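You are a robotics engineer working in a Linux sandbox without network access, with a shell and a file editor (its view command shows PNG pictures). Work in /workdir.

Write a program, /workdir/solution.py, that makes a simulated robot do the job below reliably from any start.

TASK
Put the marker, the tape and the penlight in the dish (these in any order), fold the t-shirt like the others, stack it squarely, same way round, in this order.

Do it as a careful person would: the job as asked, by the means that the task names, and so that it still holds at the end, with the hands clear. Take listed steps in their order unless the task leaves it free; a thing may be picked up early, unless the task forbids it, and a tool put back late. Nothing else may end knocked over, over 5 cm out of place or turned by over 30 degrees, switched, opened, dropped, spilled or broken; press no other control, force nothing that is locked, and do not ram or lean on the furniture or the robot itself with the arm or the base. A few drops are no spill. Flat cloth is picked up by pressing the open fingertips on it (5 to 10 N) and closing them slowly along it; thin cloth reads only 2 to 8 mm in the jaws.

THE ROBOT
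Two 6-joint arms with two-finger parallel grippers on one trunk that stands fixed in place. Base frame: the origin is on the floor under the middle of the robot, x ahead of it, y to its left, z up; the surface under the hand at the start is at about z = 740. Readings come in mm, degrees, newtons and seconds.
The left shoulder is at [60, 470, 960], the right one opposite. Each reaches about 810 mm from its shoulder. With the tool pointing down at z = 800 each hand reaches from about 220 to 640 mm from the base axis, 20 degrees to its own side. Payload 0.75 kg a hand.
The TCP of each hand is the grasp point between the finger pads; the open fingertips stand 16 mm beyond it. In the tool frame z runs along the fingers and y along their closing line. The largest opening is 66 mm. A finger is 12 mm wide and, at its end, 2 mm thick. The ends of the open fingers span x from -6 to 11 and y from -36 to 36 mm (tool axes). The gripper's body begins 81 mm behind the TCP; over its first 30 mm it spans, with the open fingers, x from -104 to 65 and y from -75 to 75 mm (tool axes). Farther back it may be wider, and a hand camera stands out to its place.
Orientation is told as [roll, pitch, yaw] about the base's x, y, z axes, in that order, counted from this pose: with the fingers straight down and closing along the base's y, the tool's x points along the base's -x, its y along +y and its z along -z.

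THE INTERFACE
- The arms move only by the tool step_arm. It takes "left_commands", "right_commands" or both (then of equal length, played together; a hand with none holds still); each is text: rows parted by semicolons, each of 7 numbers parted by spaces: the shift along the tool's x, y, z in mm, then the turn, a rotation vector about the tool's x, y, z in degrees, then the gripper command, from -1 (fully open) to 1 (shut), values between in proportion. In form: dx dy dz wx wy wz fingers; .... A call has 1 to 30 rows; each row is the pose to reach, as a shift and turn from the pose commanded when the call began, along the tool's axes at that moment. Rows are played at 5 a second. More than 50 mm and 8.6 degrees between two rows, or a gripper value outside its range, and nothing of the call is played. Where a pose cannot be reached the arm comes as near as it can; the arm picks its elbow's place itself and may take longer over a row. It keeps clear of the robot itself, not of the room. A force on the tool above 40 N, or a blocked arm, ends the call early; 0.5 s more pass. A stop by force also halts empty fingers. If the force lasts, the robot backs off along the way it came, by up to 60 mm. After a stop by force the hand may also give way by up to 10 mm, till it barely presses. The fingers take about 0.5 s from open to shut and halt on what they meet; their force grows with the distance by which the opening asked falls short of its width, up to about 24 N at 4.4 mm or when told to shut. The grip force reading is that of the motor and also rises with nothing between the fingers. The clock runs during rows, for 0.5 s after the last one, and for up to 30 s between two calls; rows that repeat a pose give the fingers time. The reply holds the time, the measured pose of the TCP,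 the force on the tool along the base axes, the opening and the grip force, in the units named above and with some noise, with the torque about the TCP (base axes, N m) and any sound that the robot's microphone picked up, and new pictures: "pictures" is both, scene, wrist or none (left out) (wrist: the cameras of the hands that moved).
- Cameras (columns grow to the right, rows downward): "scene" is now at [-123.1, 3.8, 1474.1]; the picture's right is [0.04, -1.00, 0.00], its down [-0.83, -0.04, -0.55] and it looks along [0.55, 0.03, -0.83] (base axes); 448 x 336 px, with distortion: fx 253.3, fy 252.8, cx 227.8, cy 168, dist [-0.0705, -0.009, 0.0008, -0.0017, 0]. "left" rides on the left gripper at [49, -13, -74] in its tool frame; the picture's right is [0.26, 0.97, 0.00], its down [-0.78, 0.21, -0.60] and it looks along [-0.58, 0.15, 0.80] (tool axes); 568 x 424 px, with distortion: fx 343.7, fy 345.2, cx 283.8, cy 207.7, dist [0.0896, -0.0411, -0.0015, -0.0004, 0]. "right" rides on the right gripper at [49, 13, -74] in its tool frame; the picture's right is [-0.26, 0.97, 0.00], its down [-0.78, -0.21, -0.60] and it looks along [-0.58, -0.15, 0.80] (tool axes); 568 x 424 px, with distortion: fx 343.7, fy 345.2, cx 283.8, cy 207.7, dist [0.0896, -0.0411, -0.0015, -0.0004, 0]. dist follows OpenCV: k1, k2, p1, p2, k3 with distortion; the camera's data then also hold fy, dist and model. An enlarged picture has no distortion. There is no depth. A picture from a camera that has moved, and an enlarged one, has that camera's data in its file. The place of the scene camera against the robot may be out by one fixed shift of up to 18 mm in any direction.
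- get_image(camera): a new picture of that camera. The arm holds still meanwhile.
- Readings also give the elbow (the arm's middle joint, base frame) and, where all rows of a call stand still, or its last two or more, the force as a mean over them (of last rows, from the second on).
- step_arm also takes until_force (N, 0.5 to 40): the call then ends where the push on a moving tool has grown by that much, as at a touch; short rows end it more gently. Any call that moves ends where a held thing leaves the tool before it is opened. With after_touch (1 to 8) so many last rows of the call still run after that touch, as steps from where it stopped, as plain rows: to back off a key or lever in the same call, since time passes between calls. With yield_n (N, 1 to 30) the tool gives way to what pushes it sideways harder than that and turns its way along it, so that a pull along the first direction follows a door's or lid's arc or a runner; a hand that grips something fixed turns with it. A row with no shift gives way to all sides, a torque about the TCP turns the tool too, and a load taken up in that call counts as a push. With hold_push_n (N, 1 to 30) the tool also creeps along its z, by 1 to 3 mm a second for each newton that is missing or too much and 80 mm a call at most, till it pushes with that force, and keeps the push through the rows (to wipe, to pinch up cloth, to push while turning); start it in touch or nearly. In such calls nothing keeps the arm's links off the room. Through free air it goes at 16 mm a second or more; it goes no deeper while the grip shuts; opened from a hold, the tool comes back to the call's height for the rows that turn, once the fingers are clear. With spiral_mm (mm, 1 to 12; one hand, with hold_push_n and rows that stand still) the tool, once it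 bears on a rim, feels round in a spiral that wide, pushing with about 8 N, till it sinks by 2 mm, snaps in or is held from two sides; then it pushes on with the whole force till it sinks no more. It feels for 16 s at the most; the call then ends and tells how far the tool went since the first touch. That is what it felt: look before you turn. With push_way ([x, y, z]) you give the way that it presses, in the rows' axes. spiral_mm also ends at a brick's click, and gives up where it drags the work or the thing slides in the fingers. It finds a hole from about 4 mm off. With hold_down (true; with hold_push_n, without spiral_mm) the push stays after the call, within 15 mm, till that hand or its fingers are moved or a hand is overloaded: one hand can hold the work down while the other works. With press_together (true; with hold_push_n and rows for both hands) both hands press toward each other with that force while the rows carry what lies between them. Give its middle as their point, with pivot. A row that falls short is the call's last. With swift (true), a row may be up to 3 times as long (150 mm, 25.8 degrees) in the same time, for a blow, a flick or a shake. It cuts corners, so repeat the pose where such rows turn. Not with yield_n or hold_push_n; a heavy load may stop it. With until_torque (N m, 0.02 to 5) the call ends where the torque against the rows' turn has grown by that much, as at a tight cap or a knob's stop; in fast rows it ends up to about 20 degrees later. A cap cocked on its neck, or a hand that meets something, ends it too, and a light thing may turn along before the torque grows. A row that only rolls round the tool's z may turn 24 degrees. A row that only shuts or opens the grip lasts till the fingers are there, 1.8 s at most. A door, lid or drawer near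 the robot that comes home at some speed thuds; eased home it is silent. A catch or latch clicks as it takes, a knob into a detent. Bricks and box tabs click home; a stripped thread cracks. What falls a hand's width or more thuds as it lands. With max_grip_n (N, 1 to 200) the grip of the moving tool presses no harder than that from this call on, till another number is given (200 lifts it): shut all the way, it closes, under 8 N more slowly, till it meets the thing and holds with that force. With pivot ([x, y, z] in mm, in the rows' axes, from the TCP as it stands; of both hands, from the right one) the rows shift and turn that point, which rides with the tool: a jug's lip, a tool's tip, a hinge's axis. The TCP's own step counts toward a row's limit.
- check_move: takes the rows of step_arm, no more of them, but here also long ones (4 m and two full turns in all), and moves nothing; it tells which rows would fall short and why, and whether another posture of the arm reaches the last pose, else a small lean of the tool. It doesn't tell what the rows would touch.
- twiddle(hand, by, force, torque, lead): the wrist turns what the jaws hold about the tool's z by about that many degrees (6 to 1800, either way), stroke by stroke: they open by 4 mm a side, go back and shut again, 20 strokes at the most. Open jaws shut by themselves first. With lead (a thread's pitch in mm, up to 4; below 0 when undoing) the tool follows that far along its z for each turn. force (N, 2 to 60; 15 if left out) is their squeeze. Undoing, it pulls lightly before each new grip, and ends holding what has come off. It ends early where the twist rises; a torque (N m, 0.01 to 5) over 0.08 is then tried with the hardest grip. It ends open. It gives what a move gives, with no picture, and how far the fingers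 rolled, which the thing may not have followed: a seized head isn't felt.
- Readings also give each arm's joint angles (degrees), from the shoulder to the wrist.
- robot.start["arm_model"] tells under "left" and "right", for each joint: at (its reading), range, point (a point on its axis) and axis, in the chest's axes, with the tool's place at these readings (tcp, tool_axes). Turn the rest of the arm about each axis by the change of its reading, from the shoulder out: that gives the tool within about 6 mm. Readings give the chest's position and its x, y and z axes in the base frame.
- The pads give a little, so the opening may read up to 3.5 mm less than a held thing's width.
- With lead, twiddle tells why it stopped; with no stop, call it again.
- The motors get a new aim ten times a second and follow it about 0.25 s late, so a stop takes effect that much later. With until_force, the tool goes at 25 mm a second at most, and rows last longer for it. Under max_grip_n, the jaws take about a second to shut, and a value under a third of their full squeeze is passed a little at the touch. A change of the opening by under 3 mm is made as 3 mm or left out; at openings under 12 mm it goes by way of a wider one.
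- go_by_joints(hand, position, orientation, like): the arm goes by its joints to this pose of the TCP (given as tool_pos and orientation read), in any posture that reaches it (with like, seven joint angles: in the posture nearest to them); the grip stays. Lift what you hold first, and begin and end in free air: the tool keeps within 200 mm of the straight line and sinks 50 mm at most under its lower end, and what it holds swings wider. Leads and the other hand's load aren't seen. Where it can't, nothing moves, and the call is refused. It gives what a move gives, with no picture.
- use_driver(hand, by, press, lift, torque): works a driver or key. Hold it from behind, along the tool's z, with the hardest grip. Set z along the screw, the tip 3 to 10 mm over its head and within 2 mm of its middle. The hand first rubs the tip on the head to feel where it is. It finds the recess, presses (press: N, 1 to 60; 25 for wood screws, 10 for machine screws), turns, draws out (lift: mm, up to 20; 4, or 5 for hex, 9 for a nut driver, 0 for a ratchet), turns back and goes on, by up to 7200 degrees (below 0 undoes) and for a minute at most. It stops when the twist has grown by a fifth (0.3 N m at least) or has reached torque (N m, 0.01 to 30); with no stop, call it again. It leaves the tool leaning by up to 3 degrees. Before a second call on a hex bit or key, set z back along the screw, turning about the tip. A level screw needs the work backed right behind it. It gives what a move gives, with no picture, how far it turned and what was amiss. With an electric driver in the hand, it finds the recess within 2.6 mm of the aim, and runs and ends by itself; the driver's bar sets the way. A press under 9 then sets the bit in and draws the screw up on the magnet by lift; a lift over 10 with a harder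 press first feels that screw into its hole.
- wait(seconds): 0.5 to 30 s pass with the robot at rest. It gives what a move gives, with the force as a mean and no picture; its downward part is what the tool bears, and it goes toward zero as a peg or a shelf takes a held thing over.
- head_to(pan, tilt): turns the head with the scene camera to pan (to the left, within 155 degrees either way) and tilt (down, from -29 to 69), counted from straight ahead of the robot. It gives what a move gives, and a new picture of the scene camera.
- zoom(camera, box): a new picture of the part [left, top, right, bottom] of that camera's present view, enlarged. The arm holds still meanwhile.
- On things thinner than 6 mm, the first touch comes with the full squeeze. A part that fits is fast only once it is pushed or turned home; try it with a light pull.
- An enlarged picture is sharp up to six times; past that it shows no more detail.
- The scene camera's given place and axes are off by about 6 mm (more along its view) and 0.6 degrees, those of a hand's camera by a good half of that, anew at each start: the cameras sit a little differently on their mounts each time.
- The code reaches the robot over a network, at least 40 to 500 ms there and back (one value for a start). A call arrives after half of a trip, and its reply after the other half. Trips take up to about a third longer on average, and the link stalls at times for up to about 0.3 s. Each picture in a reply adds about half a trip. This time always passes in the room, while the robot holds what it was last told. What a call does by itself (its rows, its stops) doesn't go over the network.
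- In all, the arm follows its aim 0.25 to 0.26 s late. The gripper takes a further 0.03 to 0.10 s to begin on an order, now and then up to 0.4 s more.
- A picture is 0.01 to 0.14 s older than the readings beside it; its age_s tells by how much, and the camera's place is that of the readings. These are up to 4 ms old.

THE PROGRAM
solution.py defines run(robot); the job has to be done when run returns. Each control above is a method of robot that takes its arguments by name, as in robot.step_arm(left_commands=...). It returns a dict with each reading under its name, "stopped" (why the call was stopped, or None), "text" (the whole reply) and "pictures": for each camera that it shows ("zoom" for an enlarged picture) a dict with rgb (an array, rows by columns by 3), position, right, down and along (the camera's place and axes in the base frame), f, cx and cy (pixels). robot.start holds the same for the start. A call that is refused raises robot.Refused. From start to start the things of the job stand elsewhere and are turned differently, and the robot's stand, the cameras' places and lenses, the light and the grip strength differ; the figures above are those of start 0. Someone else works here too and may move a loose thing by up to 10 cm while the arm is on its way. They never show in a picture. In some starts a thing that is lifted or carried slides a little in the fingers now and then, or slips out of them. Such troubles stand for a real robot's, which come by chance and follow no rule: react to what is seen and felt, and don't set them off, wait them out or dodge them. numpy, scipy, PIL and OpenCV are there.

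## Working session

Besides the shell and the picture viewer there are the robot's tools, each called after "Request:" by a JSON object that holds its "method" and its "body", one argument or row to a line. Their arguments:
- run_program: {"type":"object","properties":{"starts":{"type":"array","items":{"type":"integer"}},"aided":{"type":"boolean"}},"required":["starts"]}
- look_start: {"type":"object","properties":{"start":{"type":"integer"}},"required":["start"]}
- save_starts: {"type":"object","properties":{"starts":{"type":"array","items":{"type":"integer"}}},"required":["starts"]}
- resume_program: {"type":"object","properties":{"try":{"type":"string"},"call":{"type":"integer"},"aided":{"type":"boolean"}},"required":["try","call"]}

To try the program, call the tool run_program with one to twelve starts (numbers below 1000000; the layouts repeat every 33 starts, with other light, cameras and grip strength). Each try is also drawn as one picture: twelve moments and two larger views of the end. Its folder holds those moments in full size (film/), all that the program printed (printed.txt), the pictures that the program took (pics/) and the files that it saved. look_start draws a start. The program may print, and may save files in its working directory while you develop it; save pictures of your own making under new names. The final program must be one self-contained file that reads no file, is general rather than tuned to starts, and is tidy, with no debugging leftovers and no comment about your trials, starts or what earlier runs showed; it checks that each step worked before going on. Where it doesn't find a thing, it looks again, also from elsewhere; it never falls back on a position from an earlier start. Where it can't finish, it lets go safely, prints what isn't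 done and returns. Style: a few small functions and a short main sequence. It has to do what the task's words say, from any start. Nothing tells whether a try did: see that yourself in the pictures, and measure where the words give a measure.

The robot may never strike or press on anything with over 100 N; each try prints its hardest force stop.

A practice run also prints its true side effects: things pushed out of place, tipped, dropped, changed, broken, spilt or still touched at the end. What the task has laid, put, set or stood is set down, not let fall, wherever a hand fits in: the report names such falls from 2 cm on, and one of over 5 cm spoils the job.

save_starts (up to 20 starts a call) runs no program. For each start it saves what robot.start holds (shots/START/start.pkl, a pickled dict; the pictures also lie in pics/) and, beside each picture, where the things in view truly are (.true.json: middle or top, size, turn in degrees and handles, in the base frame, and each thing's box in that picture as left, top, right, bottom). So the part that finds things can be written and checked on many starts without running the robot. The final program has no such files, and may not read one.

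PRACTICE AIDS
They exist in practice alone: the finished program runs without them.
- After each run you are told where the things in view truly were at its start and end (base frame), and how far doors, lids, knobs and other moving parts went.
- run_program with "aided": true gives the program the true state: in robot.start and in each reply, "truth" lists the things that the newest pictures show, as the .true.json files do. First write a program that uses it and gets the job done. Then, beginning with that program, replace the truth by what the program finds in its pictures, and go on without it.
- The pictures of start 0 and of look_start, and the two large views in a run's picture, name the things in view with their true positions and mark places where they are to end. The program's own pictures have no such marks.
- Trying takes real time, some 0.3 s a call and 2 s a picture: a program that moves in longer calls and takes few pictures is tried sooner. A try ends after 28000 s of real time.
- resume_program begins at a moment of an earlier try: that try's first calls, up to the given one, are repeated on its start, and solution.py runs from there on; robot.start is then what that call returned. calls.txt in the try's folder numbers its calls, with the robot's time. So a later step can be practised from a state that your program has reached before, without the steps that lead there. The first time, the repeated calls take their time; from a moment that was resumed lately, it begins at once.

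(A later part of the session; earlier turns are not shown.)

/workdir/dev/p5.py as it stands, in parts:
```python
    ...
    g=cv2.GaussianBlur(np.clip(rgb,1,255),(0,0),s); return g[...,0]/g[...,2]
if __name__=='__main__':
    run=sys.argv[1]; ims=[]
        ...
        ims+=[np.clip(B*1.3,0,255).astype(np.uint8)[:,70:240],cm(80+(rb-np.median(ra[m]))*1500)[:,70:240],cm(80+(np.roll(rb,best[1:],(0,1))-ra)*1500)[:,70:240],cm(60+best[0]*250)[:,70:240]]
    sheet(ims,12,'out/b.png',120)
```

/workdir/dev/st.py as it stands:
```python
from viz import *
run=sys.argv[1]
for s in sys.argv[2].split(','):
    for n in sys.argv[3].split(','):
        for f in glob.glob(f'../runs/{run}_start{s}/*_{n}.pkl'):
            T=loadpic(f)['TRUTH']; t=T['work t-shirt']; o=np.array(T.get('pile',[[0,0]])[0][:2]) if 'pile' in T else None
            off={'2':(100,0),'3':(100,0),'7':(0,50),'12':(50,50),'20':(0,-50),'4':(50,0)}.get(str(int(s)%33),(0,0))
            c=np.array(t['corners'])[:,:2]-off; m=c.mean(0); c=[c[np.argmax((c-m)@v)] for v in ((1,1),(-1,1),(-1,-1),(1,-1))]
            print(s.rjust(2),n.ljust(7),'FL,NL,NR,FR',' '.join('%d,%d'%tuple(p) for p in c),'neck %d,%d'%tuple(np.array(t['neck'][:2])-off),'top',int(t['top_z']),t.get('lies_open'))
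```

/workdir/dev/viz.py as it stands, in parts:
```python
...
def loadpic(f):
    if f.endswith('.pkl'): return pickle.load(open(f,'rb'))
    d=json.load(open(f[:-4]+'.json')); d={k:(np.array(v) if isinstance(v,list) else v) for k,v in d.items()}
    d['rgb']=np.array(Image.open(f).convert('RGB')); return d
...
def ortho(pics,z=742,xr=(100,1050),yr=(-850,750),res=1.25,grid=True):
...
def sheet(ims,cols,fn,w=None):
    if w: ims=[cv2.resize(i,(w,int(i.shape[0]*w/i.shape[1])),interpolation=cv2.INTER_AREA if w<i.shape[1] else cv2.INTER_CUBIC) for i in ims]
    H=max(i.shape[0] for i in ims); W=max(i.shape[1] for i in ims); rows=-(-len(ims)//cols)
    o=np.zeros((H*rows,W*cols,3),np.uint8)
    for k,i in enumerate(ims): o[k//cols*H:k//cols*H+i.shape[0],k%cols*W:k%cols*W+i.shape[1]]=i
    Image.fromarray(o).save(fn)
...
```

Request:
{"method": "run_program", "body": {
  "starts": [0,1,5,8,2,7,9,10,11,3,12,20],
  "aided": true
}}

```text
start 0: the program ran to its end; ended at 336 s after 250 calls; force stops 0; side effects: none; picture: runs/017_start0/film.png
truly, at the start (base frame, mm): marker middle [273.0, -326.0, 751.0], turned -13.0 degrees; dish top [314.0, 303.0, 744.0], turned -106.0 degrees; tape middle [431.0, -345.0, 753.0], turned -73.0 degrees; penlight middle [623.0, 333.0, 749.0], turned 114.0 degrees; work t-shirt middle [490.0, -58.0, 750.0], its own corners (two of the hem, then the upper outer ends) [[252.0, -292.0, 742.0], [181.0, 175.0, 750.0], [569.0, 280.0, 747.0], [679.0, -398.0, 744.0]], the middle of its top edge [723.0, -59.0, 742.0], 73% lying open; dish middle [314.0, 303.0, 755.0], turned -106.0 degrees
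truly, at the end (base frame, mm): marker middle [302.0, 272.0, 755.0], turned 167.0 degrees; dish top [312.0, 311.0, 744.0], turned -104.0 degrees; tape middle [362.0, 298.0, 757.0], turned -102.0 degrees; penlight middle [292.0, 353.0, 753.0], turned 167.0 degrees; work t-shirt middle [365.0, -572.0, 795.0], its own corners (two of the hem, then the upper outer ends) [[477.0, -467.0, 799.0], [475.0, -645.0, 790.0], [357.0, -577.0, 793.0], [358.0, -531.0, 780.0]], the middle of its top edge [543.0, -568.0, 781.0], 27% lying open; folded t-shirt middle [382.0, -586.0, 769.0], turned -89.0 degrees; folded t-shirt middle [400.0, -593.0, 749.0], turned -91.0 degrees

start 1: the program ran to its end; ended at 359 s after 257 calls; force stops 1, the hardest at 40 N; side effects: none; picture: runs/017_start1/film.png
truly, at the start (base frame, mm): marker middle [333.0, -344.0, 751.0], turned 27.0 degrees; dish top [308.0, 309.0, 744.0], turned -91.0 degrees; tape middle [462.0, -349.0, 753.0], turned -96.0 degrees; penlight middle [543.0, 386.0, 749.0], turned -2.0 degrees; work t-shirt middle [490.0, -58.0, 750.0], its own corners (two of the hem, then the upper outer ends) [[252.0, -292.0, 742.0], [181.0, 175.0, 750.0], [569.0, 280.0, 747.0], [679.0, -398.0, 744.0]], the middle of its top edge [723.0, -59.0, 742.0], 73% lying open; dish middle [308.0, 309.0, 755.0], turned -91.0 degrees
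truly, at the end (base frame, mm): marker middle [296.0, 281.0, 755.0], turned -179.0 degrees; dish top [304.0, 318.0, 744.0], turned -90.0 degrees; tape middle [351.0, 325.0, 757.0], turned -88.0 degrees; penlight middle [277.0, 354.0, 766.0], turned 0.0 degrees; work t-shirt middle [366.0, -570.0, 796.0], its own corners (two of the hem, then the upper outer ends) [[490.0, -462.0, 806.0], [446.0, -573.0, 789.0], [356.0, -565.0, 793.0], [337.0, -502.0, 780.0]], the middle of its top edge [548.0, -540.0, 781.0], 24% lying open; folded t-shirt middle [382.0, -586.0, 769.0], turned -89.0 degrees; folded t-shirt middle [400.0, -593.0, 749.0], turned -91.0 degrees

start 5: the program ran to its end; ended at 303 s after 252 calls; force stops 1, the hardest at 41 N; side effects: none; picture: runs/017_start5/film.png
truly, at the start (base frame, mm): marker middle [279.0, -356.0, 751.0], turned 4.0 degrees; dish top [315.0, 272.0, 744.0], turned -83.0 degrees; tape middle [470.0, -362.0, 753.0], turned -109.0 degrees; penlight middle [568.0, 382.0, 749.0], turned -2.0 degrees; work t-shirt middle [490.0, -58.0, 750.0], its own corners (two of the hem, then the upper outer ends) [[252.0, -292.0, 742.0], [181.0, 175.0, 750.0], [569.0, 280.0, 747.0], [679.0, -398.0, 744.0]], the middle of its top edge [723.0, -59.0, 742.0], 73% lying open; dish middle [315.0, 272.0, 755.0], turned -83.0 degrees
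truly, at the end (base frame, mm): marker middle [331.0, 240.0, 753.0], turned -164.0 degrees; dish top [324.0, 282.0, 744.0], turned -76.0 degrees; tape middle [376.0, 295.0, 757.0], turned 13.0 degrees; penlight middle [295.0, 305.0, 766.0], turned 15.0 degrees; work t-shirt middle [359.0, -551.0, 797.0], its own corners (two of the hem, then the upper outer ends) [[479.0, -428.0, 790.0], [479.0, -596.0, 789.0], [392.0, -514.0, 801.0], [383.0, -504.0, 801.0]], the middle of its top edge [524.0, -512.0, 781.0], 24% lying open; folded t-shirt middle [382.0, -588.0, 769.0], turned -88.0 degrees; folded t-shirt middle [400.0, -593.0, 749.0], turned -91.0 degrees

start 8: the program ran to its end; ended at 353 s after 268 calls; force stops 1, the hardest at 42 N; side effects: none; picture: runs/017_start8/film.png
truly, at the start (base frame, mm): marker middle [296.0, -342.0, 751.0], turned -32.0 degrees; dish top [356.0, 277.0, 744.0], turned -100.0 degrees; tape middle [476.0, -343.0, 753.0], turned -84.0 degrees; penlight middle [559.0, 372.0, 749.0], turned -119.0 degrees; work t-shirt middle [490.0, -58.0, 750.0], its own corners (two of the hem, then the upper outer ends) [[252.0, -292.0, 742.0], [181.0, 175.0, 750.0], [569.0, 280.0, 747.0], [679.0, -398.0, 744.0]], the middle of its top edge [723.0, -59.0, 742.0], 73% lying open; dish middle [356.0, 277.0, 755.0], turned -100.0 degrees
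truly, at the end (base frame, mm): marker middle [358.0, 237.0, 755.0], turned 178.0 degrees; dish top [360.0, 280.0, 744.0], turned -94.0 degrees; tape middle [415.0, 273.0, 757.0], turned -95.0 degrees; penlight middle [346.0, 309.0, 766.0], turned 177.0 degrees; work t-shirt middle [369.0, -593.0, 793.0], its own corners (two of the hem, then the upper outer ends) [[492.0, -586.0, 781.0], [511.0, -682.0, 786.0], [427.0, -575.0, 796.0], [384.0, -631.0, 780.0]], the middle of its top edge [541.0, -569.0, 781.0], 26% lying open; folded t-shirt middle [381.0, -586.0, 769.0], turned -89.0 degrees; folded t-shirt middle [399.0, -592.0, 749.0], turned -91.0 degrees

start 2: the program ran to its end; ended at 356 s after 246 calls; force stops 0; side effects: none; picture: runs/017_start2/film.png
truly, at the start (base frame, mm): marker middle [390.0, -339.0, 751.0], turned 3.0 degrees; dish top [413.0, 285.0, 744.0], turned -76.0 degrees; tape middle [511.0, -370.0, 753.0], turned -51.0 degrees; penlight middle [606.0, 350.0, 749.0], turned 158.0 degrees; work t-shirt middle [590.0, -58.0, 750.0], its own corners (two of the hem, then the upper outer ends) [[352.0, -292.0, 742.0], [281.0, 175.0, 750.0], [669.0, 280.0, 747.0], [779.0, -398.0, 744.0]], the middle of its top edge [823.0, -59.0, 742.0], 73% lying open
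truly, at the end (base frame, mm): marker middle [392.0, 265.0, 755.0], turned -177.0 degrees; dish top [392.0, 298.0, 744.0], turned -85.0 degrees; tape middle [447.0, 312.0, 757.0], turned 95.0 degrees; penlight middle [370.0, 333.0, 753.0], turned -178.0 degrees; work t-shirt middle [477.0, -592.0, 795.0], its own corners (two of the hem, then the upper outer ends) [[576.0, -525.0, 790.0], [602.0, -651.0, 788.0], [503.0, -691.0, 780.0], [502.0, -515.0, 797.0]], the middle of its top edge [637.0, -542.0, 791.0], 27% lying open; folded t-shirt middle [482.0, -586.0, 769.0], turned -89.0 degrees; folded t-shirt middle [500.0, -593.0, 749.0], turned -91.0 degrees

start 7: the program ran to its end; ended at 359 s after 260 calls; force stops 0; side effects: none; picture: runs/017_start7/film.png
truly, at the start (base frame, mm): marker middle [269.0, -334.0, 751.0], turned -2.0 degrees; dish top [297.0, 370.0, 744.0], turned -84.0 degrees; tape middle [453.0, -322.0, 753.0], turned -82.0 degrees; penlight middle [487.0, 429.0, 749.0], turned 98.0 degrees; work t-shirt middle [490.0, -8.0, 750.0], its own corners (two of the hem, then the upper outer ends) [[252.0, -242.0, 742.0], [181.0, 225.0, 750.0], [569.0, 330.0, 747.0], [679.0, -348.0, 744.0]], the middle of its top edge [723.0, -9.0, 742.0], 73% lying open; dish middle [297.0, 370.0, 755.0], turned -84.0 degrees
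truly, at the end (base frame, mm): marker middle [294.0, 414.0, 755.0], turned -177.0 degrees; dish top [293.0, 449.0, 744.0], turned -86.0 degrees; tape middle [348.0, 457.0, 757.0], turned -86.0 degrees; penlight middle [272.0, 484.0, 753.0], turned -177.0 degrees; work t-shirt middle [405.0, 262.0, 754.0], its own corners (two of the hem, then the upper outer ends) [[283.0, 83.0, 752.0], [167.0, 363.0, 700.0], [588.0, 477.0, 745.0], [310.0, 27.0, 747.0]], the middle of its top edge [609.0, 140.0, 756.0], 45% lying open; dish middle [293.0, 449.0, 755.0], turned -86.0 degrees
Not done: taking the hem failed three times

start 9: the program ran to its end; ended at 410 s after 250 calls; force stops 0; side effects: none; picture: runs/017_start9/film.png
truly, at the start (base frame, mm): marker middle [306.0, -332.0, 751.0], turned -23.0 degrees; dish top [313.0, 294.0, 744.0], turned -98.0 degrees; tape middle [469.0, -342.0, 753.0], turned -92.0 degrees; penlight middle [603.0, 339.0, 749.0], turned 177.0 degrees; work t-shirt middle [490.0, -58.0, 750.0], its own corners (two of the hem, then the upper outer ends) [[252.0, -292.0, 742.0], [181.0, 175.0, 750.0], [569.0, 280.0, 747.0], [679.0, -398.0, 744.0]], the middle of its top edge [723.0, -59.0, 742.0], 73% lying open; dish middle [313.0, 294.0, 755.0], turned -98.0 degrees
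truly, at the end (base frame, mm): marker middle [317.0, 265.0, 755.0], turned -179.0 degrees; dish top [321.0, 304.0, 744.0], turned -91.0 degrees; tape middle [376.0, 306.0, 757.0], turned -89.0 degrees; penlight middle [300.0, 338.0, 753.0], turned -178.0 degrees; work t-shirt middle [364.0, -579.0, 794.0], its own corners (two of the hem, then the upper outer ends) [[496.0, -500.0, 793.0], [470.0, -639.0, 788.0], [386.0, -560.0, 792.0], [376.0, -556.0, 780.0]], the middle of its top edge [543.0, -584.0, 781.0], 26% lying open; folded t-shirt middle [382.0, -586.0, 769.0], turned -89.0 degrees; folded t-shirt middle [400.0, -593.0, 749.0], turned -91.0 degrees

start 10: the program ran to its end; ended at 329 s after 247 calls; force stops 1, the hardest at 40 N; side effects: none; picture: runs/017_start10/film.png
truly, at the start (base frame, mm): marker middle [321.0, -360.0, 751.0], turned -7.0 degrees; dish top [308.0, 309.0, 744.0], turned -90.0 degrees; tape middle [455.0, -359.0, 753.0], turned -78.0 degrees; penlight middle [507.0, 360.0, 749.0], turned 9.0 degrees; work t-shirt middle [490.0, -58.0, 750.0], its own corners (two of the hem, then the upper outer ends) [[252.0, -292.0, 742.0], [181.0, 175.0, 750.0], [569.0, 280.0, 747.0], [679.0, -398.0, 744.0]], the middle of its top edge [723.0, -59.0, 742.0], 73% lying open; dish middle [308.0, 309.0, 755.0], turned -90.0 degrees; folded t-shirt middle [382.0, -586.0, 769.0], turned -89.0 degrees; folded t-shirt middle [400.0, -593.0, 749.0], turned -91.0 degrees
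truly, at the end (base frame, mm): marker middle [296.0, 275.0, 755.0], turned 178.0 degrees; dish top [304.0, 314.0, 744.0], turned -91.0 degrees; tape middle [356.0, 312.0, 757.0], turned -91.0 degrees; penlight middle [282.0, 344.0, 766.0], turned -2.0 degrees; work t-shirt middle [369.0, -595.0, 796.0], its own corners (two of the hem, then the upper outer ends) [[500.0, -497.0, 801.0], [447.0, -625.0, 787.0], [378.0, -561.0, 780.0], [372.0, -527.0, 809.0]], the middle of its top edge [554.0, -623.0, 781.0], 25% lying open; folded t-shirt middle [382.0, -586.0, 769.0], turned -89.0 degrees; folded t-shirt middle [400.0, -593.0, 749.0], turned -91.0 degrees

start 11: the program ran to its end; ended at 354 s after 247 calls; force stops 0; side effects: none; picture: runs/017_start11/film.png
truly, at the start (base frame, mm): marker middle [270.0, -320.0, 751.0], turned 10.0 degrees; dish top [323.0, 278.0, 744.0], turned -99.0 degrees; tape middle [450.0, -333.0, 753.0], turned -97.0 degrees; penlight middle [519.0, 427.0, 749.0], turned 70.0 degrees; work t-shirt middle [490.0, -58.0, 750.0], its own corners (two of the hem, then the upper outer ends) [[252.0, -292.0, 742.0], [181.0, 175.0, 750.0], [569.0, 280.0, 747.0], [679.0, -398.0, 744.0]], the middle of its top edge [723.0, -59.0, 742.0], 73% lying open; dish middle [323.0, 278.0, 755.0], turned -99.0 degrees
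truly, at the end (base frame, mm): marker middle [287.0, 253.0, 755.0], turned 160.0 degrees; dish top [309.0, 288.0, 744.0], turned -108.0 degrees; tape middle [356.0, 275.0, 757.0], turned -110.0 degrees; penlight middle [295.0, 332.0, 753.0], turned -20.0 degrees; work t-shirt middle [365.0, -613.0, 794.0], its own corners (two of the hem, then the upper outer ends) [[498.0, -506.0, 798.0], [460.0, -700.0, 788.0], [368.0, -735.0, 775.0], [361.0, -517.0, 787.0]], the middle of its top edge [542.0, -642.0, 781.0], 27% lying open; folded t-shirt middle [382.0, -586.0, 769.0], turned -89.0 degrees; folded t-shirt middle [400.0, -593.0, 749.0], turned -91.0 degrees

start 3: the program ran to its end; ended at 331 s after 265 calls; force stops 1, the hardest at 40 N; side effects: none; picture: runs/017_start3/film.png
truly, at the start (base frame, mm): marker middle [372.0, -355.0, 751.0], turned -23.0 degrees; dish top [417.0, 321.0, 744.0], turned -78.0 degrees; tape middle [497.0, -373.0, 753.0], turned -81.0 degrees; penlight middle [583.0, 362.0, 749.0], turned -50.0 degrees; work t-shirt middle [590.0, -58.0, 750.0], its own corners (two of the hem, then the upper outer ends) [[352.0, -292.0, 742.0], [281.0, 175.0, 750.0], [669.0, 280.0, 747.0], [779.0, -398.0, 744.0]], the middle of its top edge [823.0, -59.0, 742.0], 73% lying open; dish middle [417.0, 321.0, 755.0], turned -78.0 degrees
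truly, at the end (base frame, mm): marker middle [432.0, 283.0, 753.0], turned -165.0 degrees; dish top [420.0, 325.0, 744.0], turned -75.0 degrees; tape middle [464.0, 335.0, 757.0], turned -76.0 degrees; penlight middle [379.0, 351.0, 753.0], turned 14.0 degrees; work t-shirt middle [460.0, -576.0, 796.0], its own corners (two of the hem, then the upper outer ends) [[596.0, -527.0, 794.0], [546.0, -574.0, 785.0], [436.0, -719.0, 782.0], [415.0, -488.0, 780.0]], the middle of its top edge [614.0, -540.0, 781.0], 26% lying open; folded t-shirt middle [482.0, -586.0, 769.0], turned -89.0 degrees; folded t-shirt middle [500.0, -593.0, 749.0], turned -91.0 degrees

start 12: the program ran to its end; ended at 158 s after 135 calls; force stops 0; side effects: none; picture: runs/017_start12/film.png
truly, at the start (base frame, mm): marker middle [317.0, -276.0, 751.0], turned 7.0 degrees; dish top [337.0, 365.0, 744.0], turned -93.0 degrees; tape middle [498.0, -295.0, 753.0], turned -96.0 degrees; penlight middle [568.0, 401.0, 749.0], turned -8.0 degrees; work t-shirt middle [540.0, -8.0, 750.0], its own corners (two of the hem, then the upper outer ends) [[302.0, -242.0, 742.0], [231.0, 225.0, 750.0], [619.0, 330.0, 747.0], [729.0, -348.0, 744.0]], the middle of its top edge [773.0, -9.0, 742.0], 73% lying open; dish middle [337.0, 365.0, 755.0], turned -93.0 degrees
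truly, at the end (base frame, mm): marker middle [317.0, -276.0, 751.0], turned 7.0 degrees; dish top [334.0, 438.0, 744.0], turned -96.0 degrees; tape middle [312.0, -55.0, 756.0], turned -175.0 degrees; penlight middle [568.0, 401.0, 749.0], turned -8.0 degrees; work t-shirt middle [540.0, -8.0, 750.0], its own corners (two of the hem, then the upper outer ends) [[301.0, -242.0, 742.0], [231.0, 224.0, 750.0], [619.0, 330.0, 747.0], [729.0, -348.0, 744.0]], the middle of its top edge [773.0, -9.0, 742.0], 73% lying open; folded t-shirt middle [432.0, -536.0, 769.0], turned -89.0 degrees; folded t-shirt middle [450.0, -543.0, 749.0], turned -91.0 degrees; dish middle [334.0, 438.0, 755.0], turned -96.0 degrees
Not done: the tape could not be put in the dish

start 20: the program ran to its end; ended at 337 s after 263 calls; force stops 1, the hardest at 50 N; side effects: none; picture: runs/017_start20/film.png
truly, at the start (base frame, mm): marker middle [279.0, -379.0, 751.0], turned -5.0 degrees; dish top [302.0, 288.0, 744.0], turned -109.0 degrees; tape middle [401.0, -389.0, 753.0], turned -107.0 degrees; penlight middle [442.0, 269.0, 749.0], turned -94.0 degrees; work t-shirt middle [490.0, -108.0, 750.0], its own corners (two of the hem, then the upper outer ends) [[252.0, -342.0, 742.0], [181.0, 125.0, 750.0], [569.0, 230.0, 747.0], [679.0, -448.0, 744.0]], the middle of its top edge [723.0, -109.0, 742.0], 73% lying open; dish middle [302.0, 288.0, 755.0], turned -109.0 degrees; folded t-shirt middle [382.0, -636.0, 769.0], turned -89.0 degrees
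truly, at the end (base frame, mm): marker middle [281.0, 254.0, 755.0], turned 159.0 degrees; dish top [297.0, 294.0, 744.0], turned -110.0 degrees; tape middle [343.0, 278.0, 757.0], turned -108.0 degrees; penlight middle [282.0, 340.0, 753.0], turned -21.0 degrees; work t-shirt middle [361.0, -622.0, 798.0], its own corners (two of the hem, then the upper outer ends) [[456.0, -613.0, 781.0], [445.0, -604.0, 811.0], [317.0, -579.0, 798.0], [315.0, -546.0, 780.0]], the middle of its top edge [530.0, -586.0, 785.0], 22% lying open; folded t-shirt middle [382.0, -636.0, 769.0], turned -89.0 degrees; folded t-shirt middle [400.0, -643.0, 749.0], turned -91.0 degrees
```

```bash
cd /workdir/dev; cat > row.py <<'E'
from viz import *
OFF={2:(100,0),3:(100,0),4:(50,0),19:(50,0),28:(50,0),20:(0,-50),**{k:(0,50) for k in (7,14,16,24)},**{k:(50,50) for k in (12,13,18,22,27,30,32)}}
def tile(f,n,s,w):
    p=loadpic(f); ox,oy=OFF.get(s%33,(0,0))
    if n.startswith('end'): im=ortho([p],z=795,xr=(160+ox,600+ox),yr=(-820+oy,-380+oy),res=440/w,grid=False); cv2.rectangle(im,(int(63*w/440),int(32*w/440)),(int(349*w/440),int(404*w/440)),(255,255,255),1)
    elif n=='flap': im=ortho([p],z=750,xr=(170+ox,610+ox),yr=(-290+oy,150+oy),res=440/w,grid=False)
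    elif n=='dragged': im=ortho([p],z=750,xr=(170+ox,610+ox),yr=(-580+oy,-140+oy),res=440/w,grid=False)
    elif n.startswith('rawturn'): im=ortho([p],z=800,xr=(160+ox,660+ox),yr=(-720+oy,-220+oy),res=500/w,grid=False)
    elif n in('half','init','freed'): im=ortho([p],z=745,xr=(150,930),yr=(-450+oy,330+oy),res=780/w,grid=False)
    else: im=cv2.resize(p['rgb'],(w,int(w*p['rgb'].shape[0]/p['rgb'].shape[1])),interpolation=cv2.INTER_AREA)
    o=np.zeros((w,w,3),np.uint8); im=im[:w,:w]; o[:im.shape[0],:im.shape[1]]=im; cv2.putText(o,f'{s} {n}',(3,12),0,.42,(0,0,0),3); cv2.putText(o,f'{s} {n}',(3,12),0,.42,(255,255,0),1); return o
if __name__=='__main__':
    run,starts,names,cols=sys.argv[1],sys.argv[2].split(','),sys.argv[3].split(','),int(sys.argv[4]); w=int(sys.argv[5]) if len(sys.argv)>5 else 1440//cols; ims=[]
    for s in starts:
        for n in names:
            f=sorted(glob.glob(f'../runs/{run}_start{s}/[0-9]*_{n}.pkl'))
            ims.append(tile(f[-1],n,int(s),w) if f else np.zeros((w,w,3),np.uint8))
    sheet(ims,cols,'out/b.png')
E
python3 row.py 017 0,1,5,8,2,9,10,11,3,20 flap,rawturn1,rawturn2,rawturn3,end0,end1 6 190; python3 st.py 017 0,1,5,8,2,9,10,11,3,20 end0,end1; grep -h "lags\|felt" ../runs/017_start{0,1,5,8,2,9,10,11,3,20}/log.txt | cut -c8-60 | paste -sd' ' | sed 's/  */ /g; s/\.0//g'
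```

```text
 0 end0    FL,NL,NR,FR 554,-451 207,-434 273,-698 518,-635 neck 529,-549 top 843 0.23
 0 end1    FL,NL,NR,FR 554,-447 208,-433 217,-707 515,-694 neck 543,-568 top 822 0.27
 1 end0    FL,NL,NR,FR 546,-435 209,-458 232,-727 554,-587 neck 548,-540 top 830 0.24
 1 end1    FL,NL,NR,FR 546,-434 209,-458 233,-727 554,-592 neck 548,-540 top 827 0.24
 5 end0    FL,NL,NR,FR 524,-405 217,-442 225,-715 506,-594 neck 518,-506 top 835 0.22
 5 end1    FL,NL,NR,FR 523,-401 217,-442 227,-716 522,-644 neck 524,-512 top 834 0.24
 8 end0    FL,NL,NR,FR 547,-443 214,-450 238,-681 529,-666 neck 545,-542 top 823 0.24
 8 end1    FL,NL,NR,FR 543,-460 205,-465 213,-697 521,-723 neck 541,-569 top 821 0.26
 2 end0    FL,NL,NR,FR 553,-478 208,-421 212,-667 466,-726 neck 530,-553 top 832 0.26
 2 end1    FL,NL,NR,FR 536,-461 198,-454 262,-739 526,-713 neck 537,-542 top 825 0.27
 9 end0    FL,NL,NR,FR 556,-456 213,-433 203,-681 518,-670 neck 539,-580 top 824 0.26
 9 end1    FL,NL,NR,FR 547,-452 208,-457 206,-708 525,-694 neck 543,-584 top 826 0.26
10 end0    FL,NL,NR,FR 547,-444 202,-442 224,-712 547,-591 neck 548,-561 top 832 0.25
10 end1    FL,NL,NR,FR 535,-473 210,-465 222,-714 552,-685 neck 554,-623 top 837 0.25
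11 end0    FL,NL,NR,FR 549,-456 207,-457 227,-665 568,-651 neck 550,-573 top 841 0.26
11 end1    FL,NL,NR,FR 547,-501 210,-469 209,-709 530,-740 neck 542,-642 top 829 0.27
 3 end0    FL,NL,NR,FR 545,-449 221,-441 222,-683 500,-670 neck 499,-507 top 848 0.24
 3 end1    FL,NL,NR,FR 541,-454 212,-450 219,-713 524,-677 neck 514,-540 top 826 0.26
20 end0    FL,NL,NR,FR 521,-435 199,-460 245,-740 529,-541 neck 525,-531 top 842 0.22
20 end1    FL,NL,NR,FR 517,-438 193,-484 274,-760 532,-553 neck 530,-536 top 840 0.22
 lags [[-32, -33], [-3, -49]] felt 13 2.6 [-1.4, 0.8, 5.9] felt 8 3.2 [-2.9, 1.6, 3.2] lags [[-12, -10], [12, -27]] lags [[-13, -3], [0, -51]] felt 7 0 [0.8, -1, 1.5] lags [[-15, -2], [-0, -51]] lags [[0, -14], [25, -121]] felt 11 4.6 [-3.3, 0.8, 1.7] lags [[-2, -14], [-2, -49]] lags [[-22, -34], [-1, -46]] felt 8 7 [-4, 2, 8.9] felt 9 4.6 [-1.8, 0.9, 4.5] lags [[-13, -12], [8, -4]] lags [[4, -53], [52, -1]] felt 9 6.5 [-3.3, 1.5, 7.2] felt 14 4 [0.2, -0.8, 2.7] lags [[-50, 5], [17, 7]] lags [[12, -38], [-1, -46]] felt 11 2.4 [-2.8, 3.2, 8.3] felt 8 3.3 [0.2, -0.3, 2.7] lags [[3, -19], [7, -22]] lags [[-11, -15], [15, -65]] felt 11 3.4 [-1.6, 3.9, 6.5] felt 12 3.8 [-1.1, 1.7, 3.8] lags [[-16, -9], [-18, -41]] lags [[-9, -44], [-12, -56]] felt 11 4.3 [-2.4, 0.7, 8.9] felt 9 3.8 [-5.2, 1.1, 1.4] lags [[-0, -21], [7, 12]] lags [[-8, -26], [1, -43]] felt 9 7.5 [-4.5, 1.4, 6.2] felt 8 4.9 [-5.1, 2.1, 0.7] lags [[-5, -14], [9, -24]] lags [[-30, 26], [117, -44]] felt 11 7.3 [-0.2, -0.7, 5.8] felt 14 1.9 [1.3, -1.7, 4.2] lags [[-64, 30], [87, -33]]
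```

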